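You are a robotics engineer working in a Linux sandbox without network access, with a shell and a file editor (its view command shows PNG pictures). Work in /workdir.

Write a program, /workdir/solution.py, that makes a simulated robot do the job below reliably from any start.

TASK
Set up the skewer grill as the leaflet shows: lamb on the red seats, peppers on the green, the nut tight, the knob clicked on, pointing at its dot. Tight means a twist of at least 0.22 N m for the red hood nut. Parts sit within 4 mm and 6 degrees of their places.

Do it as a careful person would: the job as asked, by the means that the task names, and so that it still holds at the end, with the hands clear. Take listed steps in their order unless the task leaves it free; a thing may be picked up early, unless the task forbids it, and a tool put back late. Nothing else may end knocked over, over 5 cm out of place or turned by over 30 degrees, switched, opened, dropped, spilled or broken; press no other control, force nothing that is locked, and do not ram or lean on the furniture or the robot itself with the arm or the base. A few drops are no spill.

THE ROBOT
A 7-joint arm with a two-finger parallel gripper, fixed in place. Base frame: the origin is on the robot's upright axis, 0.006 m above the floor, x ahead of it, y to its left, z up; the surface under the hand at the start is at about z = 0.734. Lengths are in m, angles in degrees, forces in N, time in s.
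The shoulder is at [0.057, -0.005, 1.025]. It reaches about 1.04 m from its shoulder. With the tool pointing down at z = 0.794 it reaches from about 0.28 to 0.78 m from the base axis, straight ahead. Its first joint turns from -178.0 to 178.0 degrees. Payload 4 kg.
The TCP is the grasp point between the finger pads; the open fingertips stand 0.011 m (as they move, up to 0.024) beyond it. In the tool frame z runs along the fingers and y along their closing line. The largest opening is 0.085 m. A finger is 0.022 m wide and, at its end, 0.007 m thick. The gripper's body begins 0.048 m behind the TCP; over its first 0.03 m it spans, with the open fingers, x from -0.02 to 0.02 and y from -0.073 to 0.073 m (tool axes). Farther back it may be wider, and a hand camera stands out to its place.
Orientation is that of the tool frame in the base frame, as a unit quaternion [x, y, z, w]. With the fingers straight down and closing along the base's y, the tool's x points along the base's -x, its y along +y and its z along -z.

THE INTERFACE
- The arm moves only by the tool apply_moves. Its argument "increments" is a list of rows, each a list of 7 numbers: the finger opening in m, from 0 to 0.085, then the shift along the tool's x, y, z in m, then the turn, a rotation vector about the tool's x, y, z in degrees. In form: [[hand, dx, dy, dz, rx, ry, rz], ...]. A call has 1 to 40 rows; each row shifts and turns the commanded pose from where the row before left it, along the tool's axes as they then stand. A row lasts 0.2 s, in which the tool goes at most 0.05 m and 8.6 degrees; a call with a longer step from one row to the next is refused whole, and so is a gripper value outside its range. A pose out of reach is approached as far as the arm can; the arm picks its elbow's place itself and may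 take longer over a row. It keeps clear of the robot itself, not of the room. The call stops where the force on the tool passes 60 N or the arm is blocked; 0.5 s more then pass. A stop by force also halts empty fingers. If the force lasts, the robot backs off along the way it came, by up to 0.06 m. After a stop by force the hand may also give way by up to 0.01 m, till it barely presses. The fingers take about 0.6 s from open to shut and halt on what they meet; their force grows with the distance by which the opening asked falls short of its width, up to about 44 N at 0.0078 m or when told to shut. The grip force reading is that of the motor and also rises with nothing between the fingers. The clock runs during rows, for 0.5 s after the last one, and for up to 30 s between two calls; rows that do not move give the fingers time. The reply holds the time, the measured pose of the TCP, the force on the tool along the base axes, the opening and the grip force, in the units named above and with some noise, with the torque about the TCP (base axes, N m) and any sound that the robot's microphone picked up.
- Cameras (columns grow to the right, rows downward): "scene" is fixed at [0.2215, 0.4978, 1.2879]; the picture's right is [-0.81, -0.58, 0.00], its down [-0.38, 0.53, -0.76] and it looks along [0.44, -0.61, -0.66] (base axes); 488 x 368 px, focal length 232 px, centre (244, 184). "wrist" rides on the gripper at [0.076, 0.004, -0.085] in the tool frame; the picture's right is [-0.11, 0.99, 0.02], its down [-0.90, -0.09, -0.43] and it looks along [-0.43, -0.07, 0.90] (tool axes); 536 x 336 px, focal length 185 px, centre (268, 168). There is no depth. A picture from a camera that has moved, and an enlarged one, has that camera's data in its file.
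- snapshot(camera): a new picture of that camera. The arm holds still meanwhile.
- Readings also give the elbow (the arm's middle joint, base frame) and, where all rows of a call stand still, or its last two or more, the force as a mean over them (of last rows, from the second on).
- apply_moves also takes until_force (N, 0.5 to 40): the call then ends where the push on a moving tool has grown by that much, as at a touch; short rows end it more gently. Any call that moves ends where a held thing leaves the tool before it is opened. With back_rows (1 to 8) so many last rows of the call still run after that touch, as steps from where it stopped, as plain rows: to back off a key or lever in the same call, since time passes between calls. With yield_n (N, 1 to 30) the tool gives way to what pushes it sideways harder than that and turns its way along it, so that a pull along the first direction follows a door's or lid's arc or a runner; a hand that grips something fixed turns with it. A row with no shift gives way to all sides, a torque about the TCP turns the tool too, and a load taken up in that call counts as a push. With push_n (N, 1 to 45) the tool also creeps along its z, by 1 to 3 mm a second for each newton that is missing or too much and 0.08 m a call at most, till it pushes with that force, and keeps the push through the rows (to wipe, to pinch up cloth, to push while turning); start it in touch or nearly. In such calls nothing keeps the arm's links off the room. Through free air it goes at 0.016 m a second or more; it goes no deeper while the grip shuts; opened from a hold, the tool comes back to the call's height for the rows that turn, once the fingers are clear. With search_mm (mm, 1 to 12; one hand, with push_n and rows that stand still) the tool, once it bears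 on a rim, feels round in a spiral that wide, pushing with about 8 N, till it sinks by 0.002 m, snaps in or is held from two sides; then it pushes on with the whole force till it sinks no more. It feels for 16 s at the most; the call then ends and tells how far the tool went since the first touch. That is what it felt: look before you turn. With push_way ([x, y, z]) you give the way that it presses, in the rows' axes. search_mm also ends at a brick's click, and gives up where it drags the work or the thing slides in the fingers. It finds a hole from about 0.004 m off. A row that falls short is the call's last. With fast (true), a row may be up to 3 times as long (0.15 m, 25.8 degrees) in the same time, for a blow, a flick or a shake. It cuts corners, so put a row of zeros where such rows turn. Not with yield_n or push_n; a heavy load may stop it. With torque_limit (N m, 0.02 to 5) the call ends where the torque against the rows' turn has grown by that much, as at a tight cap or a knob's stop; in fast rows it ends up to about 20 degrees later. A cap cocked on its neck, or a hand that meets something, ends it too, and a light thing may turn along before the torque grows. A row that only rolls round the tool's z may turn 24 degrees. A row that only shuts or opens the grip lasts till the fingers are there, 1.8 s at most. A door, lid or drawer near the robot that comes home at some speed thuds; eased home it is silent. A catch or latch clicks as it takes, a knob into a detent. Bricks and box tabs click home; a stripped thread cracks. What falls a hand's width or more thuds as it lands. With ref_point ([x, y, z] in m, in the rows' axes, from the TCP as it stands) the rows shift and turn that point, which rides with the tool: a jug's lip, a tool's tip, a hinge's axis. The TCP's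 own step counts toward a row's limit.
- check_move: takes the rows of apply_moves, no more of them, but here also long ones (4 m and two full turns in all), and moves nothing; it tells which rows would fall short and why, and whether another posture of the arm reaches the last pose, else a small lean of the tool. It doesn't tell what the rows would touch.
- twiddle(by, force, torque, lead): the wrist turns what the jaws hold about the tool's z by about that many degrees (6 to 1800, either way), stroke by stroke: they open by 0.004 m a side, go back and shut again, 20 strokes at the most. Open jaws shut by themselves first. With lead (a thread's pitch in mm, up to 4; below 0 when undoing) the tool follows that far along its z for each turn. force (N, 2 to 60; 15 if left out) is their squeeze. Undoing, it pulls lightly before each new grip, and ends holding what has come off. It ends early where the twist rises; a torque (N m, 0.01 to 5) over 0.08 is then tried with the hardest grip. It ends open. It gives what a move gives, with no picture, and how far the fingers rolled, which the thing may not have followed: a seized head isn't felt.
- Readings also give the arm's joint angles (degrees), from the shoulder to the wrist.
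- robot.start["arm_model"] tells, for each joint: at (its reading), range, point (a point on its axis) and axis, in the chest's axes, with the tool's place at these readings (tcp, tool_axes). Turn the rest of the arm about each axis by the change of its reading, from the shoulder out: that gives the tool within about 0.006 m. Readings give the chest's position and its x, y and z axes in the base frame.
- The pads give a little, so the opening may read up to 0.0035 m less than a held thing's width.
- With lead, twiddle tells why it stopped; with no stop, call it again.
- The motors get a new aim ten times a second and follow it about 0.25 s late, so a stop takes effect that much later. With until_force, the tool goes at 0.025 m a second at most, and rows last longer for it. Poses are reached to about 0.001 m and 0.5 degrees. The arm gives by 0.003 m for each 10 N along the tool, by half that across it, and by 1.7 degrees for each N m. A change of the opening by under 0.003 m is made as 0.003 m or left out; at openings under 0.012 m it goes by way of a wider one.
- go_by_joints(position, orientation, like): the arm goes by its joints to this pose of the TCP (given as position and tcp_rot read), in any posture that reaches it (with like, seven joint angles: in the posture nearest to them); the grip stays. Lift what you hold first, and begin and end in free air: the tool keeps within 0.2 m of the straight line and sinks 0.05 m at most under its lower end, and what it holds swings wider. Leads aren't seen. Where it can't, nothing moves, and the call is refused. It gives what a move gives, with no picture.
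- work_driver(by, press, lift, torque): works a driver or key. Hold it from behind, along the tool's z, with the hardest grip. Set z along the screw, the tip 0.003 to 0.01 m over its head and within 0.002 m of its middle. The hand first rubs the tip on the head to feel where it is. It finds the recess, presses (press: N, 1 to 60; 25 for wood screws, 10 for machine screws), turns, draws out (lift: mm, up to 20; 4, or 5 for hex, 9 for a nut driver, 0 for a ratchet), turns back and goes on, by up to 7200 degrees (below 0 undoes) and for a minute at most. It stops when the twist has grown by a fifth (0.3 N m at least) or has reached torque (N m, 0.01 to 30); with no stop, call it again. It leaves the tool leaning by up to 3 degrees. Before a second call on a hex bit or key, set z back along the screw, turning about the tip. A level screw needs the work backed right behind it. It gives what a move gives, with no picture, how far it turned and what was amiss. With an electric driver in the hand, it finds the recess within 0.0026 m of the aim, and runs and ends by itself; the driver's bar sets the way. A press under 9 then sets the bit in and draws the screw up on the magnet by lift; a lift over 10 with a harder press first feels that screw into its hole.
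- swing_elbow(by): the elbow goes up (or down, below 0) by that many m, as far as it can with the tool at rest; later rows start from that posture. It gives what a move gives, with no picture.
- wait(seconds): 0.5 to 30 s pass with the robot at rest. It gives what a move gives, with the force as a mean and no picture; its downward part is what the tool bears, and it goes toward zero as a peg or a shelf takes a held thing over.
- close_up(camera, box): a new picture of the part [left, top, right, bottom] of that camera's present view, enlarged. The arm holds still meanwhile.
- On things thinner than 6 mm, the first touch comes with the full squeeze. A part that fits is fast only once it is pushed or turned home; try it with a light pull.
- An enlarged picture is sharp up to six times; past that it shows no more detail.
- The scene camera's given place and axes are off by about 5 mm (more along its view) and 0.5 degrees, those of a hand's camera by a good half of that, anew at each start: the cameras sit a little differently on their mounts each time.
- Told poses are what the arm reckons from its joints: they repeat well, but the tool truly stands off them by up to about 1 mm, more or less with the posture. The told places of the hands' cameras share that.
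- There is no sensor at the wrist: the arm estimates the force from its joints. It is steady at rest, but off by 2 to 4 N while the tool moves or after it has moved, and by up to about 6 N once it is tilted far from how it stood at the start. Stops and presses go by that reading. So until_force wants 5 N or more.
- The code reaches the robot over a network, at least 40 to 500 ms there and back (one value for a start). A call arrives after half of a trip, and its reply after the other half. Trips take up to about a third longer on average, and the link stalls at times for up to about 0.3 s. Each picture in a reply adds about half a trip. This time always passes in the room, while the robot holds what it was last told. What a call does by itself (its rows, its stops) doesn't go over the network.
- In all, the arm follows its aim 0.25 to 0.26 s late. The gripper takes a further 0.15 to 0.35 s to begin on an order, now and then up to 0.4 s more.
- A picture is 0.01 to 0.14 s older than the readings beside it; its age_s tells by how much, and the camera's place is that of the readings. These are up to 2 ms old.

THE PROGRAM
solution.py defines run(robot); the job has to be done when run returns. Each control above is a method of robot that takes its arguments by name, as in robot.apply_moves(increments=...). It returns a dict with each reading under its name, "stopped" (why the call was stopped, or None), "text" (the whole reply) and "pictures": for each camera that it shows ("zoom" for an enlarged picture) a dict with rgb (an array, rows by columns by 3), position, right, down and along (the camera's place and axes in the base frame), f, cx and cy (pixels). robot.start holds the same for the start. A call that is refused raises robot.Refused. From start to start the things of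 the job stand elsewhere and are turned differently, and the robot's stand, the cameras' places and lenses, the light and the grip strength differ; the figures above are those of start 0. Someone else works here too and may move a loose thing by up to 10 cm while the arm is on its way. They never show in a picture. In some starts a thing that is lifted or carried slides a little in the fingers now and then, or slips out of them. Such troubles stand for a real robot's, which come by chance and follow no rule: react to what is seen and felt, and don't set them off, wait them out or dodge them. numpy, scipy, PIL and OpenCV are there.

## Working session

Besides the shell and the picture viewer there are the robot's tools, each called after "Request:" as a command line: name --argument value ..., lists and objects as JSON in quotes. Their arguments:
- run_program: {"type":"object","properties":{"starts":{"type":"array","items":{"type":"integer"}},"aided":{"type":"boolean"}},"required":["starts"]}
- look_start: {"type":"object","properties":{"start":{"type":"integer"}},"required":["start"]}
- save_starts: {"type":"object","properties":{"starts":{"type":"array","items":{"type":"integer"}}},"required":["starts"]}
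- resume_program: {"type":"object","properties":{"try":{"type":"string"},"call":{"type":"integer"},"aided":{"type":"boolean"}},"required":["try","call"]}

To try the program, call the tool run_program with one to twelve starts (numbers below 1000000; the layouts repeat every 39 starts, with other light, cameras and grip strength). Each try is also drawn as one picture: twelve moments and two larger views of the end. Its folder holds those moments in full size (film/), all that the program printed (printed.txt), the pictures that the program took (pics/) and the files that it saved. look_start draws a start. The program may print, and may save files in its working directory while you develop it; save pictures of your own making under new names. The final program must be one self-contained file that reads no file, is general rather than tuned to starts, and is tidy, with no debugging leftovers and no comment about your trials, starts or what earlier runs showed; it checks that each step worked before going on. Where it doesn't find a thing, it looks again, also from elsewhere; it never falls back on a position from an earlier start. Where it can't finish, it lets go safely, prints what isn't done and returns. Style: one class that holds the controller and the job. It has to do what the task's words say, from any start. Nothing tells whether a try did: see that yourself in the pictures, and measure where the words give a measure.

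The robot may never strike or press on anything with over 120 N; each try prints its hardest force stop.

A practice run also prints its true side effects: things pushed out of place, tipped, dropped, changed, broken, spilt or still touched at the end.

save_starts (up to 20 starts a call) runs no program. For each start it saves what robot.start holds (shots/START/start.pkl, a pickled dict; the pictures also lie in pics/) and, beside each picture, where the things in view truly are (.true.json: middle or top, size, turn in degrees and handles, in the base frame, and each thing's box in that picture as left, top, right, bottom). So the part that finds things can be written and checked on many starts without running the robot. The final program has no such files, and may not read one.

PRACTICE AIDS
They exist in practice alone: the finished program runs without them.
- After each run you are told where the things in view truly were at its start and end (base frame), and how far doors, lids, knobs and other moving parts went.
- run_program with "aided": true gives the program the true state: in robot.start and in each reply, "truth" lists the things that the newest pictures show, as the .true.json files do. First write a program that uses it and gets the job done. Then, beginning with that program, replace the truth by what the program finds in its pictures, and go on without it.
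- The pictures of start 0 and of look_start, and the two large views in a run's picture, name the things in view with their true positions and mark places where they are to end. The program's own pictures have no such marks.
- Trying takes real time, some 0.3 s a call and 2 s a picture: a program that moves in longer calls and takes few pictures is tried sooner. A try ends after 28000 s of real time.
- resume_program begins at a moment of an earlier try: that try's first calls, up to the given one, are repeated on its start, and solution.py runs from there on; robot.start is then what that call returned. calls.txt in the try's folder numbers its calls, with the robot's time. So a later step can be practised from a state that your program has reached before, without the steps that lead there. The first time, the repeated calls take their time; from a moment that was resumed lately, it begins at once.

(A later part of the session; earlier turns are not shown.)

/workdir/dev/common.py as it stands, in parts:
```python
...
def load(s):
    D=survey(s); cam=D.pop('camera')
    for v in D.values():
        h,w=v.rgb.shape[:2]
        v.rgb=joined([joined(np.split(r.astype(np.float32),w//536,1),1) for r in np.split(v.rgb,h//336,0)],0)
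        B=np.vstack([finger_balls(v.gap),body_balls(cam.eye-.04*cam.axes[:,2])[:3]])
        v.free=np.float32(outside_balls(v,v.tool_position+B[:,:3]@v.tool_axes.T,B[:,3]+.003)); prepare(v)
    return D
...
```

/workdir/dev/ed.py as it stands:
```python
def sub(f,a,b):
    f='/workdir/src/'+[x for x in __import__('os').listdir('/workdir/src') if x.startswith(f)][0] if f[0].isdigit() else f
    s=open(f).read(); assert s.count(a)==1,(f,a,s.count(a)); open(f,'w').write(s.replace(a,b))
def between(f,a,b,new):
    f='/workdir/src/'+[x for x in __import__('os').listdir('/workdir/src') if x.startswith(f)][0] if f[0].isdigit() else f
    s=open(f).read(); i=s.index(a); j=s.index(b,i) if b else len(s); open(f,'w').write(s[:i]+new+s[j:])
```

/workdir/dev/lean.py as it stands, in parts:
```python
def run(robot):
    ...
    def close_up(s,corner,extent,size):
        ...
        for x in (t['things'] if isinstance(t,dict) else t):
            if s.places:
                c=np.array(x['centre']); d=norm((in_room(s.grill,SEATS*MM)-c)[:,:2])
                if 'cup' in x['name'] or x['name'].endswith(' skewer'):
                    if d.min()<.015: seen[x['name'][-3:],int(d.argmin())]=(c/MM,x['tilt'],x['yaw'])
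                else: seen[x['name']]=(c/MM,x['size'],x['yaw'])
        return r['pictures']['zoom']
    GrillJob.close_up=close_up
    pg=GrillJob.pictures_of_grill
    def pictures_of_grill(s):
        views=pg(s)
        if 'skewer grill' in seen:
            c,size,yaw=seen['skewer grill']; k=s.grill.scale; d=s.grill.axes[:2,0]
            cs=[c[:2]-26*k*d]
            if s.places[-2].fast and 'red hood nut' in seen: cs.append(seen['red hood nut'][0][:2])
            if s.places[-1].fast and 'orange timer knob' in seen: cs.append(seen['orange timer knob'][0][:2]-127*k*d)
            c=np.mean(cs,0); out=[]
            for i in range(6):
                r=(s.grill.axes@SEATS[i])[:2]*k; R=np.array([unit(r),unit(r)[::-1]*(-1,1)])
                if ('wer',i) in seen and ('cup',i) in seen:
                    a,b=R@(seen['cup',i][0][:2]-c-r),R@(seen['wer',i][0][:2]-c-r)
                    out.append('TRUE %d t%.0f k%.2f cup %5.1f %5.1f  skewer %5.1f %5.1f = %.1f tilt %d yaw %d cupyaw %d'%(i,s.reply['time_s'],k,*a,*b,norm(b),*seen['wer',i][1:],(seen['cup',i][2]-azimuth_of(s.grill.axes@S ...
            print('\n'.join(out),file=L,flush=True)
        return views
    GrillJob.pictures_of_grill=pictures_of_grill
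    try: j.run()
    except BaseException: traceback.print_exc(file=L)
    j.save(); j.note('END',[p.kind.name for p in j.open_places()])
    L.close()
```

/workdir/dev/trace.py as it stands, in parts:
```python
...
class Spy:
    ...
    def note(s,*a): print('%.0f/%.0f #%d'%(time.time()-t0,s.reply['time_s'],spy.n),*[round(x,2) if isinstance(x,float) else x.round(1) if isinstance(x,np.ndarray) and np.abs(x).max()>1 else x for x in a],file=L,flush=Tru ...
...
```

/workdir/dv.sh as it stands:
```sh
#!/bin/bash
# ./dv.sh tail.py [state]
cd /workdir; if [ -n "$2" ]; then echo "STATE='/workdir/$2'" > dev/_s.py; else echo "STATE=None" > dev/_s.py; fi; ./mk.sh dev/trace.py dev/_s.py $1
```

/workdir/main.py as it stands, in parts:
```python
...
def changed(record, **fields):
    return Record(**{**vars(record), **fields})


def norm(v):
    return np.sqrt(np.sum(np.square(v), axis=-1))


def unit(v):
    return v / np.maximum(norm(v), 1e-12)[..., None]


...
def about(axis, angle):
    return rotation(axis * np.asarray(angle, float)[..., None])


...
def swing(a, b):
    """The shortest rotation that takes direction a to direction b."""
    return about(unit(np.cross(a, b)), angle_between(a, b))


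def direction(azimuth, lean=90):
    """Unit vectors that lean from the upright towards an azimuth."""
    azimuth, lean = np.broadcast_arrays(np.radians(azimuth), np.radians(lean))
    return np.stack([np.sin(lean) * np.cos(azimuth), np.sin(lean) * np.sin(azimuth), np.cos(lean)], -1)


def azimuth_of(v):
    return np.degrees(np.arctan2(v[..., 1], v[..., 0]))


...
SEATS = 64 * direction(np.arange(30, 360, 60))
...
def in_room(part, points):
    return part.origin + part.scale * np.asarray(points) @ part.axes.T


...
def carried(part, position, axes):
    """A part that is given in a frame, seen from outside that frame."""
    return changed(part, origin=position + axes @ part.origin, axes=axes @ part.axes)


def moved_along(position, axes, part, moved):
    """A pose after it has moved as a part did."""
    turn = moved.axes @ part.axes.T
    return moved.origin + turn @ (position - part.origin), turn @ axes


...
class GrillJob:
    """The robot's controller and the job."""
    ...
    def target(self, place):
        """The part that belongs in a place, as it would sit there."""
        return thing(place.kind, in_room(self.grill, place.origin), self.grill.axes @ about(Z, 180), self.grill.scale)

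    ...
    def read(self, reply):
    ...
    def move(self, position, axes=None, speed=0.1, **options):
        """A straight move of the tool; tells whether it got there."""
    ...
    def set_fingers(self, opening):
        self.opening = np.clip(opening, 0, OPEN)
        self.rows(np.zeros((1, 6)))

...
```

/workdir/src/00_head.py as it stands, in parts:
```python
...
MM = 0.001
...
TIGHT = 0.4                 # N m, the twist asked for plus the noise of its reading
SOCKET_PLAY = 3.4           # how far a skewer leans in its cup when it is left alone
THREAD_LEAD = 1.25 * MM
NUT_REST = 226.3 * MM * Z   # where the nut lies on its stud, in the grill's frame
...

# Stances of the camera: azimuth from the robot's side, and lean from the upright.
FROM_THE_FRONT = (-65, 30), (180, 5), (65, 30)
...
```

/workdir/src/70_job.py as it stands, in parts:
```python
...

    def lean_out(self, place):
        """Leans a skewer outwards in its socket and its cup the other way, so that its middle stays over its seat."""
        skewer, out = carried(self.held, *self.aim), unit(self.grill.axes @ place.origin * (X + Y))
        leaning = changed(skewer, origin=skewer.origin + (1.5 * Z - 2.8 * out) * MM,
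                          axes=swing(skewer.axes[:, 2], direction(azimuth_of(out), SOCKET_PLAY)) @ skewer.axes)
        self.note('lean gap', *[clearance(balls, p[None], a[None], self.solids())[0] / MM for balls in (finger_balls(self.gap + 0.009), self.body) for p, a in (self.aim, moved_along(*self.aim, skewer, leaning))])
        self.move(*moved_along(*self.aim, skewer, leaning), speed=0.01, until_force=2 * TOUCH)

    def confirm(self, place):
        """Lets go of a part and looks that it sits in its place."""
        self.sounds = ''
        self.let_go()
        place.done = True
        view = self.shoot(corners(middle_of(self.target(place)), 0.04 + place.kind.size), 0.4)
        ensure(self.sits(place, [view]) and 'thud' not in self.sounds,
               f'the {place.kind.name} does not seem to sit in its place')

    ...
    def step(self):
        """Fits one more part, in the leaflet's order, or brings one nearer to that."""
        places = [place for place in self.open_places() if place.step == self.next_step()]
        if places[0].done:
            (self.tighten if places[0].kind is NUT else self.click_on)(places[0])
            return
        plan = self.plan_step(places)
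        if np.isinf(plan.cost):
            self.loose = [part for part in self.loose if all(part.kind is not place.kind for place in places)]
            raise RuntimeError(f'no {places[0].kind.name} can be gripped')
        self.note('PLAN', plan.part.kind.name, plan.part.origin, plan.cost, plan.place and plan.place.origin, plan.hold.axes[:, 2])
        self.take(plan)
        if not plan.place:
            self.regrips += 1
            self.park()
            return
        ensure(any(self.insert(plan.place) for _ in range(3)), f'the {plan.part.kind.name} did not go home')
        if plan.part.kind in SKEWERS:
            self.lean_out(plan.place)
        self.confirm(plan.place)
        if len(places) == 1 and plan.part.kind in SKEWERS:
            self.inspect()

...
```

Request:
run_program --starts '[109,113]' --aided true

```text
start 109: the program ran to its end; ended at 1939 s after 1205 calls; force stops 0; side effects: none; picture: runs/041_start109/film.png
truly, at the start (base frame, m): skewer grill middle [0.416, 0.113, 0.838], turned -107.0 degrees; drip cup middle [0.363, 0.437, 0.756], turned -165.0 degrees; drip cup middle [0.42, 0.33, 0.756], turned -70.0 degrees; drip cup middle [0.359, 0.257, 0.756], turned 158.0 degrees; drip cup middle [0.445, 0.45, 0.756], turned 114.0 degrees; drip cup middle [0.481, 0.368, 0.756], turned 157.0 degrees; drip cup middle [0.446, 0.253, 0.756], turned 168.0 degrees; lamb skewer middle [0.594, -0.089, 0.747], turned -178.0 degrees; pepper skewer middle [0.59, -0.234, 0.748], turned 10.0 degrees; lamb skewer middle [0.527, -0.136, 0.811], turned -104.0 degrees; pepper skewer middle [0.513, -0.261, 0.811], turned -62.0 degrees; lamb skewer middle [0.523, -0.178, 0.811], turned -95.0 degrees; pepper skewer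 middle [0.581, -0.324, 0.747], turned -176.0 degrees; heater guard middle [0.648, 0.444, 0.793], turned -128.0 degrees; grill hood middle [0.372, -0.24, 0.755], turned 128.0 degrees; red hood nut middle [0.564, 0.341, 0.752], turned -23.0 degrees
truly, at the end (base frame, m): skewer grill middle [0.416, 0.113, 0.838], turned -107.0 degrees; drip cup middle [0.456, 0.163, 0.784], turned -137.0 degrees; drip cup middle [0.381, 0.093, 0.784], turned -158.0 degrees; drip cup middle [0.399, 0.149, 0.784], turned -108.0 degrees; drip cup middle [0.422, 0.05, 0.784], turned -16.0 degrees; lamb skewer middle [0.418, 0.048, 0.843], turned 168.0 degrees; pepper skewer middle [0.455, 0.167, 0.843], turned -6.0 degrees; lamb skewer middle [0.397, 0.153, 0.843], turned -58.0 degrees; pepper skewer middle [0.383, 0.089, 0.843], turned -176.0 degrees; heater guard middle [0.44, 0.107, 0.83], turned 177.0 degrees; grill hood middle [0.439, 0.107, 0.922], turned 160.0 degrees; red hood nut middle [0.439, 0.106, 0.946], turned 70.0 degrees; orange timer knob middle [0.325, 0.141, 0.773], turned -108.0 degrees
Mishap: the cup slipped out of the fingers.
Mishap: the cup was not gripped.
Mishap: the cup was not gripped.
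Mishap: the cup was not gripped.
Mishap: the cup was not gripped.
Mishap: the cup was not gripped.
The grill is set up.

start 113: the program ran to its end; ended at 1449 s after 944 calls; force stops 0; side effects: none; picture: runs/041_start113/film.png
truly, at the start (base frame, m): skewer grill middle [0.582, 0.161, 0.868], turned -101.0 degrees; drip cup middle [0.354, 0.489, 0.771], turned 125.0 degrees; drip cup middle [0.41, 0.415, 0.775], turned 127.0 degrees; drip cup middle [0.434, 0.325, 0.775], turned 121.0 degrees; drip cup middle [0.452, 0.512, 0.775], turned 130.0 degrees; drip cup middle [0.495, 0.445, 0.775], turned -103.0 degrees; drip cup middle [0.504, 0.348, 0.775], turned -176.0 degrees; lamb skewer middle [0.684, -0.007, 0.838], turned -104.0 degrees; pepper skewer middle [0.691, -0.154, 0.838], turned -87.0 degrees; lamb skewer middle [0.737, -0.041, 0.765], turned -173.0 degrees; pepper skewer middle [0.64, -0.227, 0.777], turned 179.0 degrees; lamb skewer middle [0.685, -0.056, 0.806], turned -51.0 degrees; pepper skewer middle [0.755, -0.243, 0.767], turned 174.0 degrees; heater guard middle [0.611, 0.618, 0.776], turned -174.0 degrees; grill hood middle [0.472, -0.136, 0.775], turned 30.0 degrees; red hood nut middle [0.563, 0.364, 0.77], turned 41.0 degrees
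truly, at the end (base frame, m): skewer grill middle [0.582, 0.161, 0.868], turned -101.0 degrees; drip cup middle [0.547, 0.135, 0.807], turned 21.0 degrees; drip cup middle [0.659, 0.114, 0.807], turned 88.0 degrees; drip cup middle [0.596, 0.092, 0.807], turned 2.0 degrees; drip cup middle [0.559, 0.199, 0.807], turned -64.0 degrees; lamb skewer middle [0.675, 0.18, 0.873], turned -72.0 degrees; pepper skewer middle [0.662, 0.112, 0.873], turned -56.0 degrees; lamb skewer middle [0.554, 0.2, 0.873], turned 21.0 degrees; lamb skewer middle [0.596, 0.086, 0.873], turned 88.0 degrees; pepper skewer middle [0.542, 0.137, 0.873], turned -28.0 degrees; heater guard middle [0.609, 0.156, 0.859], turned -112.0 degrees; grill hood middle [0.608, 0.157, 0.961], turned 15.0 degrees; red hood nut middle [0.609, 0.156, 0.988], turned -136.0 degrees; orange timer knob middle [0.478, 0.181, 0.795], turned -100.0 degrees
The grill is set up.
```

```bash
cd /workdir; for s in 109 113; do echo == $s; grep -h "TRUE\|lean gap" runs/041_start$s/log.txt | cut -c1-140; done; ./lg 041_start109 041_start113
```

```text
== 109
1061/1110 #713 lean gap 12.75 17.04 30.0 30.0
1116/1161 #752 lean gap 21.67 26.72 30.0 30.0
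1172/1210 #789 lean gap 20.82 25.48 30.0 30.0
1233/1270 #828 lean gap 18.76 24.02 30.0 30.0
1293/1325 #867 lean gap 26.58 30.0 30.0 30.0
1360/1390 #907 lean gap 15.13 20.44 30.0 30.0
TRUE 0 t1427 k0.94 cup  -0.2  -0.6  skewer  -1.5   2.8 = 3.2 tilt 4 yaw -178 cupyaw 8
TRUE 1 t1427 k0.94 cup  -1.4  -0.2  skewer   2.1  -1.2 = 2.4 tilt 4 yaw 167 cupyaw 90
TRUE 2 t1427 k0.94 cup  -1.4  -0.2  skewer   2.9  -1.5 = 3.3 tilt 4 yaw 62 cupyaw 136
TRUE 3 t1427 k0.94 cup  -0.7  -0.3  skewer   3.7   0.8 = 3.8 tilt 4 yaw -83 cupyaw 148
TRUE 4 t1427 k0.94 cup  -0.4   0.6  skewer   3.2   2.8 = 4.2 tilt 4 yaw -6 cupyaw 149
TRUE 5 t1427 k0.94 cup  -0.9   0.0  skewer   4.1  -0.5 = 4.1 tilt 4 yaw -58 cupyaw 119
TRUE 0 t1924 k0.94 cup  -0.3  -0.5  skewer  -1.4   3.8 = 4.1 tilt 4 yaw -176 cupyaw 8
TRUE 1 t1924 k0.94 cup  -1.4  -0.1  skewer   1.7  -3.3 = 3.7 tilt 4 yaw 168 cupyaw 90
TRUE 2 t1924 k0.94 cup  -1.3  -0.2  skewer   3.7  -0.7 = 3.8 tilt 4 yaw 62 cupyaw 136
TRUE 3 t1924 k0.94 cup  -0.6  -0.3  skewer   3.8   0.7 = 3.9 tilt 4 yaw -85 cupyaw 148
TRUE 4 t1924 k0.94 cup  -0.4   0.5  skewer   3.1   2.6 = 4.1 tilt 4 yaw -6 cupyaw 149
TRUE 5 t1924 k0.94 cup  -1.0  -0.0  skewer   3.3  -1.3 = 3.5 tilt 4 yaw -58 cupyaw 118
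== 113
552/500 #318 lean gap 11.0 17.11 30.0 30.0
613/550 #359 lean gap 21.39 27.08 30.0 30.0
680/609 #398 lean gap 23.22 28.55 30.0 30.0
821/741 #490 lean gap 28.0 30.0 30.0 30.0
945/864 #578 lean gap 27.05 30.0 30.0 30.0
1059/978 #658 lean gap 8.08 14.85 30.0 30.0
TRUE 0 t1006 k1.04 cup  -1.5  -0.6  skewer   3.2  -2.2 = 3.9 tilt 4 yaw -29 cupyaw 181
TRUE 1 t1006 k1.04 cup  -1.4  -0.5  skewer   4.5   0.6 = 4.6 tilt 4 yaw 88 cupyaw 102
TRUE 2 t1006 k1.04 cup  -1.0   1.0  skewer   2.6   1.4 = 3.0 tilt 4 yaw -57 cupyaw 128
TRUE 3 t1006 k1.04 cup  -0.4   0.1  skewer   4.0   0.6 = 4.1 tilt 4 yaw -72 cupyaw 84
TRUE 4 t1006 k1.04 cup  -0.4  -0.2  skewer   4.5   0.7 = 4.6 tilt 4 yaw -104 cupyaw 196
TRUE 5 t1006 k1.04 cup  -1.0  -0.3  skewer   3.4   0.8 = 3.5 tilt 4 yaw 22 cupyaw 156
TRUE 0 t1438 k1.04 cup  -1.3  -0.7  skewer   2.7  -4.2 = 5.0 tilt 4 yaw -28 cupyaw 181
TRUE 1 t1438 k1.04 cup  -1.3  -0.7  skewer   4.6   0.4 = 4.6 tilt 4 yaw 88 cupyaw 102
TRUE 2 t1438 k1.04 cup  -1.1   0.8  skewer   2.5   1.3 = 2.8 tilt 4 yaw -56 cupyaw 128
TRUE 3 t1438 k1.04 cup  -0.6   0.1  skewer   3.8   0.7 = 3.9 tilt 4 yaw -72 cupyaw 84
TRUE 4 t1438 k1.04 cup  -0.4   0.0  skewer   4.5   0.9 = 4.6 tilt 4 yaw -104 cupyaw 196
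TRUE 5 t1438 k1.04 cup  -0.8  -0.2  skewer   3.7   2.3 = 4.3 tilt 4 yaw 21 cupyaw 156
== 041_start109 2015/1938 refused 1
#89 16 parts gri:0.00/0
  ok: cup@89 cup@117
call 133 go_by_joints {'stopped': 'the held thing left the tool'} F [-0.6, 0.8, 1.0]
#133 MISHAP the cup slipped out of the fingers
  ok: +c cup@183 cup@209 cup@232 cup@257 cup*@283
#297 MISHAP the cup was not gripped
  ok: cup*@347
#360 MISHAP the cup was not gripped
  ok: cup*@408
#420 MISHAP the cup was not gripped
  ok: cup*@469
#481 MISHAP the cup was not gripped
  ok: cup*@529
#541 MISHAP the cup was not gripped
  ok: cup*@589 +c cup@631 gua@655 lam@686
#713 lean gap 12.75 17.04 30.0 30.0
  ok: pep@722
#752 lean gap 21.67 26.72 30.0 30.0
  ok: lam@761
#789 lean gap 20.82 25.48 30.0 30.0
  ok: lam@798
#828 lean gap 18.76 24.02 30.0 30.0
  ok: pep@837
#867 lean gap 26.58 30.0 30.0 30.0
  ok: pep@876
#907 lean gap 15.13 20.44 30.0 30.0
TRUE 0 t1427 k0.94 cup -0.2 -0.6 -1.5 2.8 = 3.2 tilt 4 yaw -178 cupyaw 8
TRUE 1 t1427 k0.94 cup -1.4 -0.2 2.1 -1.2 = 2.4 tilt 4 yaw 167 cupyaw 90
TRUE 2 t1427 k0.94 cup -1.4 -0.2 2.9 -1.5 = 3.3 tilt 4 yaw 62 cupyaw 136
TRUE 3 t1427 k0.94 cup -0.7 -0.3 3.7 0.8 = 3.8 tilt 4 yaw -83 cupyaw 148
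...
call 1107 {'row 2: the torque grew by the amount asked'} F [-0.2, 0.1, 0.3]
call 1111 {'row 2: the torque grew by the amount asked'} F [0.4, 1.5, 0.3]
  ok: kno@1116
#1124 pregrasp 0.72 0.37 [-0.074 -0.077 0.254]
#1131 hold 0.82 [0.071 0.08 0.307] [0.5 3.7 3.]
#1164 pointer 0.74 [0.1 -0.549 0.722] 0.83
#1172 top [-0.481 0.157 0.589] 3.67 [-0.53 0. -0.848]
TRUE 0 t1924 k0.94 cup -0.3 -0.5 -1.4 3.8 = 4.1 tilt 4 yaw -176 cupyaw 8
TRUE 1 t1924 k0.94 cup -1.4 -0.1 1.7 -3.3 = 3.7 tilt 4 yaw 168 cupyaw 90
TRUE 2 t1924 k0.94 cup -1.3 -0.2 3.7 -0.7 = 3.8 tilt 4 yaw 62 cupyaw 136
TRUE 3 t1924 k0.94 cup -0.6 -0.3 3.8 0.7 = 3.9 tilt 4 yaw -85 cupyaw 148
TRUE 4 t1924 k0.94 cup -0.4 0.5 3.1 2.6 = 4.1 tilt 4 yaw -6 cupyaw 149
TRUE 5 t1924 k0.94 cup -1.0 -0.0 3.3 -1.3 = 3.5 tilt 4 yaw -58 cupyaw 118
#1204 END []
== 041_start113 1683/1449 refused 5
#89 16 parts gri:0.00/0 lea:0.49/31
  ok: cup@89 cup@118 cup@147 cup@176 cup@203 cup@231 gua@258 lam@289
#318 lean gap 11.0 17.11 30.0 30.0
  ok: pep@327
#359 lean gap 21.39 27.08 30.0 30.0
  ok: pep@368
#398 lean gap 23.22 28.55 30.0 30.0
  ok: lam*@407 +l lam@455
#490 lean gap 28.0 30.0 30.0 30.0
  ok: lam*@499
#514 hold 0.71 [-5.9 -0.3 4.8] [-0. 0. 0.]
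  ok: +l lam@546
#578 lean gap 27.05 30.0 30.0 30.0
  ok: pep*@587
#599 hold 0.28 [-0.1 0.2 2.6] [0. -0. 0.]
  ok: +p pep@630
#658 lean gap 8.08 14.85 30.0 30.0
TRUE 0 t1006 k1.04 cup -1.5 -0.6 3.2 -2.2 = 3.9 tilt 4 yaw -29 cupyaw 181
TRUE 1 t1006 k1.04 cup -1.4 -0.5 4.5 0.6 = 4.6 tilt 4 yaw 88 cupyaw 102
TRUE 2 t1006 k1.04 cup -1.0 1.0 2.6 1.4 = 3.0 tilt 4 yaw -57 cupyaw 128
TRUE 3 t1006 k1.04 cup -0.4 0.1 4.0 0.6 = 4.1 tilt 4 yaw -72 cupyaw 84
TRUE 4 t1006 k1.04 cup -0.4 -0.2 4.5 0.7 = 4.6 tilt 4 yaw -104 cupyaw 196
TRUE 5 t1006 k1.04 cup -1.0 -0.3 3.4 0.8 = 3.5 tilt 4 yaw 22 cupyaw 156
  ok: hoo@691 nut@727
call 751 {'went': [-0.0001, -0.0001, -0.0004]} F [-2.4, 1.9, 9.9]
#752 searched -1.21
call 848 {'row 11: the torque grew by the amount asked'} F [-1.1, 1.7, 0.8]
call 852 {'row 2: the torque grew by the amount asked'} F [-1.8, 1.7, 2.1]
call 856 {'row 3: the torque grew by the amount asked'} F [-1.2, 3.2, 0.9]
  ok: kno@861
#875 hold 0.82 [-0.063 -0.205 0.202] [1.7 3.3 1.5]
#881 grill 0.38 472 [2.8 -1.5 0.]
#884 height 9.78
call 885 {'row 6: sank', 'went': [-0.0025, 0.0017, -0.0094]} F [-0.5, 3.2, 3.5]
#886 searched 0.53
#901 pointer 0.77 [-0.436 0.355 0.998] -0.73
#906 top [0.014 0.402 -0.554] 3.33 [-0.375 0. -0.927]
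TRUE 0 t1438 k1.04 cup -1.3 -0.7 2.7 -4.2 = 5.0 tilt 4 yaw -28 cupyaw 181
TRUE 1 t1438 k1.04 cup -1.3 -0.7 4.6 0.4 = 4.6 tilt 4 yaw 88 cupyaw 102
TRUE 2 t1438 k1.04 cup -1.1 0.8 2.5 1.3 = 2.8 tilt 4 yaw -56 cupyaw 128
TRUE 3 t1438 k1.04 cup -0.6 0.1 3.8 0.7 = 3.9 tilt 4 yaw -72 cupyaw 84
TRUE 4 t1438 k1.04 cup -0.4 0.0 4.5 0.9 = 4.6 tilt 4 yaw -104 cupyaw 196
TRUE 5 t1438 k1.04 cup -0.8 -0.2 3.7 2.3 = 4.3 tilt 4 yaw 21 cupyaw 156
#939 END []
```

```bash
cd /workdir && cat > solution.py <<'E'
def run(robot):
    def show(r):
        t=r['truth']; t=t['things'] if isinstance(t,dict) else t
        print(round(r['time_s']),[(x['centre'][:2],x['tilt'],x['yaw']) for x in t if x['name'].endswith(' skewer') and x['tilt']<10])
    show(robot.start)
    for n in (1,2,4,8):
        for _ in range(n): robot.wait(seconds=30)
        show(robot.snapshot(camera='scene'))
E
python - <<'E'
import json,glob,collections
for s in range(20):
    f=glob.glob('/workdir/shots/%d/pics/*scene.true.json'%s)[0]
    print(s,[(t['name'][0],t['tilt'],int(t['yaw'])) for t in json.load(open(f))['things'] if t['name'].endswith(' skewer') and t['tilt']<10],end='; ')
E
```

```text
0 [('l', 2, -106), ('p', 2, -133), ('l', 3, -110)]; 1 [('l', 4, -84), ('p', 2, -88), ('l', 2, -88)]; 2 [('l', 2, -87), ('p', 2, -87), ('l', 2, -87)]; 3 [('l', 2, -95), ('l', 1, -44), ('p', 2, -79)]; 4 [('l', 2, -114), ('p', 3, -114), ('p', 2, -114), ('l', 4, -114)]; 5 [('l', 2, -97), ('l', 2, -125)]; 6 [('l', 2, -83), ('p', 2, -83), ('l', 2, -83), ('l', 2, -83)]; 7 [('l', 2, -119), ('p', 3, -96), ('l', 2, -96), ('l', 2, -96)]; 8 [('p', 2, -108), ('p', 2, -141), ('p', 3, -121)]; 9 [('l', 2, -86), ('p', 2, -86), ('l', 2, -86)]; 10 [('l', 3, -80), ('p', 3, -49), ('l', 2, -76), ('p', 2, -76), ('l', 2, -76)]; 11 [('l', 5, -76), ('p',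 3, -79), ('l', 4, -59), ('p', 2, -81)]; 12 [('l', 3, -78), ('p', 2, -65), ('l', 3, -89)]; 13 [('l', 2, -89), ('l', 3, -120), ('p', 3, -97)]; 14 [('l', 2, -80), ('l', 2, -80), ('p', 3, -77)]; 15 [('l', 4, -98), ('p', 5, -109), ('l', 2, -98), ('p', 2, -98)]; 16 [('l', 3, -91), ('p', 3, -101), ('l', 3, -101), ('p', 2, -101)]; 17 [('l', 3, -111), ('p', 5, -93), ('p', 2, -44), ('l', 2, -79)]; 18 [('l', 2, -91), ('p', 3, -72), ('l', 4, -74), ('p', 3, -96)]; 19 [('l', 2, -95), ('p', 2, -105), ('p', 2, -104)]; 
```

Request:
run_program --starts '[82]' --aided true

```text
start 82: the program crashed; ended at 31 s after 2 calls; force stops 0; side effects: none; picture: runs/042_start82/film.png
truly, at the start (base frame, m): skewer grill middle [0.557, 0.019, 0.857], turned -119.0 degrees; drip cup middle [0.482, 0.349, 0.774], turned 159.0 degrees; drip cup middle [0.478, 0.221, 0.774], turned 64.0 degrees; drip cup middle [0.569, 0.312, 0.774], turned -168.0 degrees; drip cup middle [0.663, 0.387, 0.763], turned -86.0 degrees; drip cup middle [0.585, 0.259, 0.774], turned -130.0 degrees; drip cup middle [0.558, 0.164, 0.774], turned -99.0 degrees; lamb skewer middle [0.597, -0.168, 0.829], turned -114.0 degrees; pepper skewer middle [0.563, -0.246, 0.829], turned -114.0 degrees; lamb skewer middle [0.662, -0.236, 0.764], turned -5.0 degrees; pepper skewer middle [0.527, -0.324, 0.829], turned -114.0 degrees; lamb skewer middle [0.546, -0.285, 0.829], turned -114.0 degrees; pepper skewer middle [0.628, -0.364, 0.765], turned 121.0 degrees; heater guard middle [0.798, 0.313, 0.81], turned -133.0 degrees; grill hood middle [0.385, -0.163, 0.772], turned 47.0 degrees; red hood nut middle [0.631, 0.233, 0.77], turned 129.0 degrees
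truly, at the end (base frame, m): skewer grill middle [0.557, 0.019, 0.857], turned -119.0 degrees; drip cup middle [0.482, 0.349, 0.774], turned 159.0 degrees; drip cup middle [0.478, 0.221, 0.774], turned 64.0 degrees; drip cup middle [0.569, 0.312, 0.774], turned -168.0 degrees; drip cup middle [0.663, 0.387, 0.763], turned -86.0 degrees; drip cup middle [0.585, 0.259, 0.774], turned -130.0 degrees; drip cup middle [0.558, 0.164, 0.774], turned -99.0 degrees; lamb skewer middle [0.597, -0.168, 0.829], turned -114.0 degrees; pepper skewer middle [0.563, -0.246, 0.829], turned -114.0 degrees; lamb skewer middle [0.662, -0.236, 0.764], turned -5.0 degrees; pepper skewer middle [0.527, -0.324, 0.829], turned -114.0 degrees; lamb skewer middle [0.546, -0.285, 0.829], turned -114.0 degrees; pepper skewer middle [0.628, -0.364, 0.765], turned 121.0 degrees; heater guard middle [0.798, 0.313, 0.81], turned -133.0 degrees; grill hood middle [0.385, -0.163, 0.772], turned 47.0 degrees; red hood nut middle [0.631, 0.233, 0.77], turned 129.0 degrees
0 [([0.597, -0.168], 2, -114.0), ([0.563, -0.246], 3, -114.0), ([0.527, -0.324], 2, -114.0), ([0.546, -0.285], 4, -114.0)]
Traceback (most recent call last):
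  File "solution.py", line 8, in run
    show(robot.snapshot(camera='scene'))
    ~~~~^^^^^^^^^^^^^^^^^^^^^^^^^^^^^^^^
  File "solution.py", line 4, in show
    print(round(r['time_s']),[(x['centre'][:2],x['tilt'],x['yaw']) for x in t if x['name'].endswith(' skewer') and x['tilt']<10])
                ~^^^^^^^^^^
KeyError: 'time_s'
```

```bash
cd /workdir && python - <<'E'
exec(open('dev/ed.py').read())
s=open('src/70_job.py').read()
a=s.index('    def lean_out'); b=s.index('    def confirm')
s=s[:a]+'''    def rock(self, place):
        """Rocks a seated skewer so that, once it leans in its socket, its middle stays over its seat.

        Its point shoves the cup inwards, is pressed down, and is levered towards the socket's middle
        by an inward lean; then the skewer is leant outwards against the socket's lip.
        """
        start, out = self.aim, azimuth_of(self.grill.axes @ place.origin)
        skewer = carried(self.held, *start)
        for inwards, rise, lean in ROCKING:
            moved = changed(skewer, origin=skewer.origin + (rise * Z - inwards * direction(out)) * MM,
                            axes=swing(skewer.axes[:, 2], direction(out, lean)) @ skewer.axes)
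            self.move(*moved_along(*start, skewer, moved), speed=0.015)
            now = carried(self.held, self.position, self.axes)  # self.note(
            self.note('rock', about(Z, -out) @ (now.origin - self.target(place).origin) / MM, np.degrees(about(Z, -out) @ now.axes[:, 2])[:2], about(Z, -out) @ np.array(self.reply['force']), self.reply['finger_force'])

'''+s[b:]
s=s.replace('self.lean_out(','self.rock(')
open('src/70_job.py','w').write(s)
sub('00','''SOCKET_PLAY = 3.4           # how far a skewer leans in its cup when it is left alone
''','')
sub('00','''# Stances of''','''# The stages of rocking a skewer: its point's shift inwards and upwards (mm), and its lean outwards.
ROCKING = (2.8, 1.5, 0.5), (2.2, -2.5, -0.5), (2, -2.5, -1.6), (2, -2.5, 2.2)

# Stances of''')
E
sed -i 's/^    try: j.run()/    try:\n        if STATE:\n            while j.next_step()<=2: j.save(); j.step()\n            robot.wait(seconds=30); j.pictures_of_grill()\n        else: j.run()/' dev/lean.py && ls runs/041_start109/state06* && ./dv.sh dev/lean.py runs/041_start109/state0686.pkl && python -c "import solution"; sed -n 685,688p runs/041_start109/calls.txt
```

```text
runs/041_start109/state0631.pkl
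runs/041_start109/state0655.pkl
runs/041_start109/state0686.pkl
685 1071.1 s close_up
686 1071.4 s close_up
687 1074.3 s go_by_joints
688 1076.7 s go_by_joints
```

Request:
resume_program --try "041_start109" --call 686 --aided true

```text
start 109: the program ran to its end; ended at 1517 s after 297 calls; force stops 0; side effects: none; picture: runs/043_start109/film.png
truly, at the start (base frame, m): skewer grill middle [0.416, 0.113, 0.838], turned -107.0 degrees; drip cup middle [0.363, 0.437, 0.756], turned -165.0 degrees; drip cup middle [0.42, 0.33, 0.756], turned -70.0 degrees; drip cup middle [0.359, 0.257, 0.756], turned 158.0 degrees; drip cup middle [0.445, 0.45, 0.756], turned 114.0 degrees; drip cup middle [0.481, 0.368, 0.756], turned 157.0 degrees; drip cup middle [0.446, 0.253, 0.756], turned 168.0 degrees; lamb skewer middle [0.594, -0.089, 0.747], turned -178.0 degrees; pepper skewer middle [0.59, -0.234, 0.748], turned 10.0 degrees; lamb skewer middle [0.527, -0.136, 0.811], turned -104.0 degrees; pepper skewer middle [0.513, -0.261, 0.811], turned -62.0 degrees; lamb skewer middle [0.523, -0.178, 0.811], turned -95.0 degrees; pepper skewer middle [0.581, -0.324, 0.747], turned -176.0 degrees; heater guard middle [0.648, 0.444, 0.793], turned -128.0 degrees; grill hood middle [0.372, -0.24, 0.755], turned 128.0 degrees; red hood nut middle [0.564, 0.341, 0.752], turned -23.0 degrees
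truly, at the end (base frame, m): skewer grill middle [0.416, 0.113, 0.838], turned -107.0 degrees; drip cup middle [0.456, 0.162, 0.784], turned -136.0 degrees; drip cup middle [0.381, 0.093, 0.784], turned -158.0 degrees; drip cup middle [0.399, 0.149, 0.784], turned -109.0 degrees; drip cup middle [0.479, 0.063, 0.784], turned 91.0 degrees; drip cup middle [0.422, 0.05, 0.784], turned -16.0 degrees; drip cup middle [0.497, 0.119, 0.784], turned 165.0 degrees; lamb skewer middle [0.422, 0.048, 0.843], turned 167.0 degrees; pepper skewer middle [0.481, 0.059, 0.843], turned 63.0 degrees; lamb skewer middle [0.501, 0.121, 0.843], turned -97.0 degrees; pepper skewer middle [0.457, 0.166, 0.843], turned -7.0 degrees; lamb skewer middle [0.397, 0.152, 0.843], turned -57.0 degrees; pepper skewer middle [0.383, 0.089, 0.843], turned -178.0 degrees; heater guard middle [0.439, 0.107, 0.83], turned 177.0 degrees; grill hood middle [0.372, -0.24, 0.755], turned 128.0 degrees; red hood nut middle [0.566, 0.337, 0.752], turned -23.0 degrees
```

```bash
cd /workdir; grep -h "TRUE\|rock\|Trace\|Error\|height" runs/043_start109/log.txt | cut -c1-140 | sed 's/  */ /g'
```

```text
45/1111 #713 height 0.49
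46/1112 #714 rock [-2.2 -0.8 2.2] [ 0.056 -0.094] [ 0.203 0.877 -0.5 ] 15.4
49/1113 #715 rock [-2.4 -1.8 0.7] [-0.7 0.171] [0.4 0.1 4.1] 15.4
51/1114 #716 rock [-1.8 -2.2 0.5] [-1.9 0.3] [ 1.8 -0. 2.9] 15.5
53/1115 #717 rock [-2.3 -1.4 0.6] [2.1 0.1] [ 0.4 -0.2 5.1] 15.2
116/1166 #755 height 0.51
118/1167 #756 rock [-3.3 -0.2 2.1] [0.476 0.198] [ 2.2 -1.8 -0.5] 16.3
120/1168 #757 rock [-3.2 0.3 0.5] [-0.62 0.082] [ 0.8 -1.1 3.9] 16.3
122/1169 #758 rock [-2.7 -0.2 0.4] [-1.4 0.2] [ 0.7 -1.6 4.6] 16.1
125/1171 #759 rock [-3.5 -0.2 0.7] [2.2 0.2] [-0. -1.4 3.4] 16.1
177/1219 #795 height 0.48
178/1220 #796 rock [-2.9 -0. 2.3] [0.416 0.329] [ 1.3 -0.7 -0.5] 18.3
181/1221 #797 rock [-2.7 0.5 0.6] [-0.282 0.12 ] [0.3 0.6 4.5] 18.5
183/1222 #798 rock [-3.4 1.1 0.4] [-1.1 -0. ] [0.2 1.1 5.1] 18.8
185/1223 #799 rock [-3.4 1. 0.7] [ 2.4 -0. ] [-1.5 -1. 4.3] 18.8
247/1282 #837 height 0.67
249/1283 #838 rock [-2.8 -0.1 1.8] [0.492 0.258] [ 0.1 -0.2 1.2] 15.9
251/1284 #839 rock [-3.6 -0.3 0.6] [-0.151 0.419] [ 0.7 -0.1 5.8] 16.0
253/1285 #840 rock [-3.7 -0.6 0.6] [-1.4 0.5] [ 0.6 -0.6 6.1] 16.9
256/1286 #841 rock [-3.8 -0.7 0.4] [2.5 0.5] [-2.5 -1.2 4.6] 16.5
318/1341 #879 height 0.16
320/1342 #880 rock [-1.8 0.2 1.3] [0.252 0.052] [0.1 1.1 2. ] 14.8
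322/1343 #881 rock [-2.9 0.6 0.5] [-0.423 0.053] [ 0.2 -0.2 5.2] 14.9
324/1344 #882 rock [-2.5 0.9 0.4] [-1.4 -0.2] [-0.3 -0.2 5.2] 15.3
327/1345 #883 rock [-3.7 0.7 0.3] [ 2.5 -0.3] [-1.7 0.1 3.7] 15.4
389/1408 #922 height 2.01
391/1409 #923 rock [-2.4 1.2 3. ] [-0.051 0.182] [-0.1 -0.7 -1.4] 16.0
393/1410 #924 rock [-3.3 2.1 2.2] [-0.463 -0.313] [-0.7 0.1 4.6] 15.7
395/1411 #925 rock [-3.1 2.9 2. ] [-1.5 -0.6] [-0.3 0.4 4.6] 16.8
398/1412 #926 rock [-3.7 2.5 2.4] [ 2.3 -0.5] [-3.5 -0.2 6.3] 16.8
TRUE 0 t1449 k0.94 cup -0.2 -0.6 skewer -1.2 3.8 = 4.0 tilt 4 yaw -178 cupyaw 8
TRUE 1 t1449 k0.94 cup -1.4 -0.2 skewer 0.6 0.4 = 0.7 tilt 1 yaw 167 cupyaw 90
TRUE 2 t1449 k0.94 cup -1.4 -0.2 skewer 2.9 -1.5 = 3.3 tilt 4 yaw 63 cupyaw 137
TRUE 3 t1449 k0.94 cup -0.7 -0.3 skewer 3.7 0.8 = 3.8 tilt 4 yaw -97 cupyaw 151
TRUE 4 t1449 k0.94 cup -1.3 0.4 skewer 2.8 0.6 = 2.8 tilt 3 yaw -7 cupyaw 150
TRUE 5 t1449 k0.94 cup -0.9 0.0 skewer 2.7 -0.6 = 2.7 tilt 3 yaw -57 cupyaw 117
TRUE 0 t1515 k0.94 cup -0.2 -0.6 skewer -1.2 3.8 = 4.0 tilt 4 yaw -178 cupyaw 8
TRUE 1 t1515 k0.94 cup -1.4 -0.2 skewer 0.6 0.4 = 0.7 tilt 1 yaw 167 cupyaw 90
TRUE 2 t1515 k0.94 cup -1.4 -0.2 skewer 2.9 -1.5 = 3.3 tilt 4 yaw 63 cupyaw 137
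TRUE 3 t1515 k0.94 cup -0.7 -0.3 skewer 3.7 0.8 = 3.8 tilt 4 yaw -97 cupyaw 151
TRUE 4 t1515 k0.94 cup -1.3 0.4 skewer 2.8 0.6 = 2.8 tilt 3 yaw -7 cupyaw 150
TRUE 5 t1515 k0.94 cup -0.9 0.0 skewer 2.7 -0.6 = 2.7 tilt 3 yaw -57 cupyaw 117
```

```bash
cd /workdir && python - <<'E'
exec(open('dev/ed.py').read())
s=open('src/70_job.py').read()
a=s.index('    def rock'); b=s.index('    def confirm')
s=s[:a]+'''    def rock(self):
        """Rocks a seated skewer, so that it will lean but little in its socket and its middle stays over its seat.

        Its point shoves the cup to one side. Between loose fingers it is tipped to that side, which
        levers the point towards the socket's middle, and then it is leant to the other side.
        """
        position, side = self.aim[0] + 1.5 * MM * Z, self.aim[1][:, 1]
        side = side * np.sign(side @ (position - self.grill.origin))
        self.move(position + 3.2 * MM * side, speed=0.01)
        self.note('rock', (self.position - position) @ side / MM, self.gap / MM)
        self.held = None
        self.set_fingers(self.gap + 2.5 * MM)
        for shift in (6.6, -3):
            self.move(position + shift * MM * side, speed=0.008)
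            self.note('rock', (self.position - position) @ side / MM, self.gap / MM, self.reply['finger_force'])

'''+s[b:]
s=s.replace('self.rock(plan.place)','self.rock()')
open('src/70_job.py','w').write(s)
sub('00','''# The stages of rocking a skewer: its point's shift inwards and upwards (mm), and its lean outwards.
ROCKING = (2.8, 1.5, 0.5), (2.2, -2.5, -0.5), (2, -2.5, -1.6), (2, -2.5, 2.2)

''','')
E
./dv.sh dev/lean.py runs/041_start109/state0686.pkl && python -c "import solution"
```

```text
(no output)
```

Request:
resume_program --try "041_start109" --call 686 --aided true

```text
start 109: the program ran to its end; ended at 1509 s after 279 calls; force stops 0; side effects: none; picture: runs/044_start109/film.png
truly, at the start (base frame, m): skewer grill middle [0.416, 0.113, 0.838], turned -107.0 degrees; drip cup middle [0.363, 0.437, 0.756], turned -165.0 degrees; drip cup middle [0.42, 0.33, 0.756], turned -70.0 degrees; drip cup middle [0.359, 0.257, 0.756], turned 158.0 degrees; drip cup middle [0.445, 0.45, 0.756], turned 114.0 degrees; drip cup middle [0.481, 0.368, 0.756], turned 157.0 degrees; drip cup middle [0.446, 0.253, 0.756], turned 168.0 degrees; lamb skewer middle [0.594, -0.089, 0.747], turned -178.0 degrees; pepper skewer middle [0.59, -0.234, 0.748], turned 10.0 degrees; lamb skewer middle [0.527, -0.136, 0.811], turned -104.0 degrees; pepper skewer middle [0.513, -0.261, 0.811], turned -62.0 degrees; lamb skewer middle [0.523, -0.178, 0.811], turned -95.0 degrees; pepper skewer middle [0.581, -0.324, 0.747], turned -176.0 degrees; heater guard middle [0.648, 0.444, 0.793], turned -128.0 degrees; grill hood middle [0.372, -0.24, 0.755], turned 128.0 degrees; red hood nut middle [0.564, 0.341, 0.752], turned -23.0 degrees
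truly, at the end (base frame, m): skewer grill middle [0.416, 0.113, 0.838], turned -107.0 degrees; drip cup middle [0.458, 0.164, 0.784], turned -133.0 degrees; drip cup middle [0.38, 0.092, 0.784], turned -163.0 degrees; drip cup middle [0.397, 0.15, 0.784], turned -108.0 degrees; drip cup middle [0.481, 0.063, 0.784], turned 93.0 degrees; drip cup middle [0.421, 0.049, 0.784], turned -14.0 degrees; drip cup middle [0.499, 0.119, 0.784], turned 166.0 degrees; lamb skewer middle [0.424, 0.047, 0.843], turned 167.0 degrees; pepper skewer middle [0.478, 0.061, 0.843], turned 61.0 degrees; lamb skewer middle [0.497, 0.119, 0.843], turned -82.0 degrees; pepper skewer middle [0.454, 0.167, 0.843], turned -6.0 degrees; lamb skewer middle [0.398, 0.154, 0.843], turned -61.0 degrees; pepper skewer middle [0.382, 0.09, 0.843], turned -177.0 degrees; heater guard middle [0.439, 0.107, 0.83], turned 177.0 degrees; grill hood middle [0.372, -0.24, 0.755], turned 128.0 degrees; red hood nut middle [0.566, 0.337, 0.752], turned -23.0 degrees
```

```bash
cd /workdir; grep -h "TRUE\|rock\|Trace\|Error" runs/044_start109/log.txt | cut -c1-140 | sed 's/  */ /g'
```

```text
41/1112 #714 rock 2.28 11.6
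45/1115 #716 rock 6.33 14.5 0.1
48/1117 #717 rock -2.93 14.5 0.1
94/1166 #753 rock 2.4 11.2
98/1168 #755 rock 5.94 13.2 0.1
101/1170 #756 rock -3.33 13.2 0.1
147/1216 #790 rock 2.76 11.2
151/1219 #792 rock 6.51 13.5 0.0
154/1221 #793 rock -2.62 13.5 0.0
210/1279 #829 rock 3.04 11.2
213/1282 #831 rock 6.45 13.5 0.1
216/1284 #832 rock -2.38 13.5 0.1
271/1336 #868 rock 1.99 11.2
276/1339 #870 rock 6.3 13.5 0.0
278/1341 #871 rock -3.76 13.5 0.0
338/1402 #908 rock 2.63 11.2
341/1405 #910 rock 6.17 13.2 0.0
342/1407 #911 rock -3.1 13.2 0.0
TRUE 0 t1441 k0.94 cup 1.0 0.2 skewer -0.5 2.6 = 2.6 tilt 2 yaw -177 cupyaw 3
TRUE 1 t1441 k0.94 cup -0.1 -0.9 skewer 0.9 2.6 = 2.7 tilt 3 yaw 167 cupyaw 92
TRUE 2 t1441 k0.94 cup -0.0 1.2 skewer -0.6 -2.3 = 2.4 tilt 2 yaw 61 cupyaw 139
TRUE 3 t1441 k0.94 cup 1.3 -0.7 skewer -0.7 -0.3 = 0.7 tilt 1 yaw -82 cupyaw 152
TRUE 4 t1441 k0.94 cup 1.2 -1.0 skewer 2.9 3.7 = 4.7 tilt 4 yaw -6 cupyaw 153
TRUE 5 t1441 k0.94 cup 1.2 0.8 skewer 3.4 -2.7 = 4.4 tilt 4 yaw -61 cupyaw 118
TRUE 0 t1508 k0.94 cup 1.0 0.2 skewer -0.5 2.6 = 2.6 tilt 2 yaw -177 cupyaw 3
TRUE 1 t1508 k0.94 cup -0.1 -0.9 skewer 0.9 2.6 = 2.7 tilt 3 yaw 167 cupyaw 92
TRUE 2 t1508 k0.94 cup -0.0 1.2 skewer -0.6 -2.3 = 2.4 tilt 2 yaw 61 cupyaw 139
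TRUE 3 t1508 k0.94 cup 1.3 -0.7 skewer -0.7 -0.3 = 0.7 tilt 1 yaw -82 cupyaw 152
TRUE 4 t1508 k0.94 cup 1.2 -1.0 skewer 2.9 3.7 = 4.7 tilt 4 yaw -6 cupyaw 153
TRUE 5 t1508 k0.94 cup 1.2 0.8 skewer 3.4 -2.7 = 4.4 tilt 4 yaw -61 cupyaw 118
```

```bash
cd /workdir && python - <<'E'
exec(open('dev/ed.py').read())
s=open('src/70_job.py').read()
a=s.index('        self.move(position + 3.2 * MM * side'); b=s.index('    def confirm')
s=s[:a]+'''        self.note('rock', position, side)
        self.move(position + 3.5 * MM * side, speed=0.01)
        self.note('rock', position, side)
        self.held = None
        self.set_fingers(self.gap + 4 * MM)
        self.note('rock', position, side)
        for shift in (7.2, -3.5):
            self.move(position + shift * MM * side, speed=0.008)
            self.note('rock', position, side)

'''+s[b:]
open('src/70_job.py','w').write(s)
s=open('dev/lean.py').read()
s=s.replace('''    pg=GrillJob''','''    nt=GrillJob.note
    def note(s,*a):
        if a[0]!='rock': return nt(s,*a)
        position,side=a[1:]; s.close_up(np.zeros(2),np.array([536.,336]),np.array([536.,336]))
        i=int(norm((in_room(s.grill,SEATS*MM)-position)[:,:2]).argmin()); k=s.grill.scale
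        c=seen['skewer grill'][0][:2]-26*k*s.grill.axes[:2,0]+(s.grill.axes@SEATS[i])[:2]*k; R=np.array([side[:2],unit(s.axes[:2,2])])
        b=seen.pop(('wer',i),(np.full(3,np.nan),-1))
        print('rock %d hand %5.1f gap %.1f cup %5.1f %5.1f skewer %5.1f %5.1f tilt %d'%(i,(s.position-position)@side/MM,s.gap/MM,*R@(seen.get(('cup',i),b)[0][:2]-c),*R@(b[0][:2]-c),b[1]),file=L,flush=True)
    GrillJob.note=note
    pg=GrillJob''').replace("robot.wait(seconds=30); j.pictures_of_grill()","pass")
open('dev/lean.py','w').write(s)
E
./dv.sh dev/lean.py runs/041_start109/state0686.pkl && python -c "import solution"
```

```text
(no output)
```

Request:
resume_program --try "041_start109" --call 686 --aided true

```text
start 109: the program ran to its end; ended at 1453 s after 284 calls; force stops 0; side effects: none; picture: runs/045_start109/film.png
truly, at the start (base frame, m): skewer grill middle [0.416, 0.113, 0.838], turned -107.0 degrees; drip cup middle [0.363, 0.437, 0.756], turned -165.0 degrees; drip cup middle [0.42, 0.33, 0.756], turned -70.0 degrees; drip cup middle [0.359, 0.257, 0.756], turned 158.0 degrees; drip cup middle [0.445, 0.45, 0.756], turned 114.0 degrees; drip cup middle [0.481, 0.368, 0.756], turned 157.0 degrees; drip cup middle [0.446, 0.253, 0.756], turned 168.0 degrees; lamb skewer middle [0.594, -0.089, 0.747], turned -178.0 degrees; pepper skewer middle [0.59, -0.234, 0.748], turned 10.0 degrees; lamb skewer middle [0.527, -0.136, 0.811], turned -104.0 degrees; pepper skewer middle [0.513, -0.261, 0.811], turned -62.0 degrees; lamb skewer middle [0.523, -0.178, 0.811], turned -95.0 degrees; pepper skewer middle [0.581, -0.324, 0.747], turned -176.0 degrees; heater guard middle [0.648, 0.444, 0.793], turned -128.0 degrees; grill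 hood middle [0.372, -0.24, 0.755], turned 128.0 degrees; red hood nut middle [0.564, 0.341, 0.752], turned -23.0 degrees
truly, at the end (base frame, m): skewer grill middle [0.416, 0.113, 0.838], turned -107.0 degrees; drip cup middle [0.457, 0.164, 0.784], turned -136.0 degrees; drip cup middle [0.38, 0.092, 0.784], turned -164.0 degrees; drip cup middle [0.397, 0.15, 0.784], turned -107.0 degrees; drip cup middle [0.481, 0.062, 0.784], turned 95.0 degrees; drip cup middle [0.421, 0.049, 0.784], turned -17.0 degrees; drip cup middle [0.499, 0.119, 0.784], turned 164.0 degrees; lamb skewer middle [0.423, 0.048, 0.843], turned 166.0 degrees; pepper skewer middle [0.478, 0.062, 0.843], turned 62.0 degrees; lamb skewer middle [0.497, 0.119, 0.843], turned -97.0 degrees; pepper skewer middle [0.454, 0.167, 0.843], turned -4.0 degrees; lamb skewer middle [0.398, 0.154, 0.843], turned -59.0 degrees; pepper skewer middle [0.378, 0.096, 0.843], turned -178.0 degrees; heater guard middle [0.439, 0.107, 0.83], turned 177.0 degrees; grill hood middle [0.372, -0.24, 0.755], turned 128.0 degrees; red hood nut middle [0.566, 0.337, 0.752], turned -23.0 degrees
```

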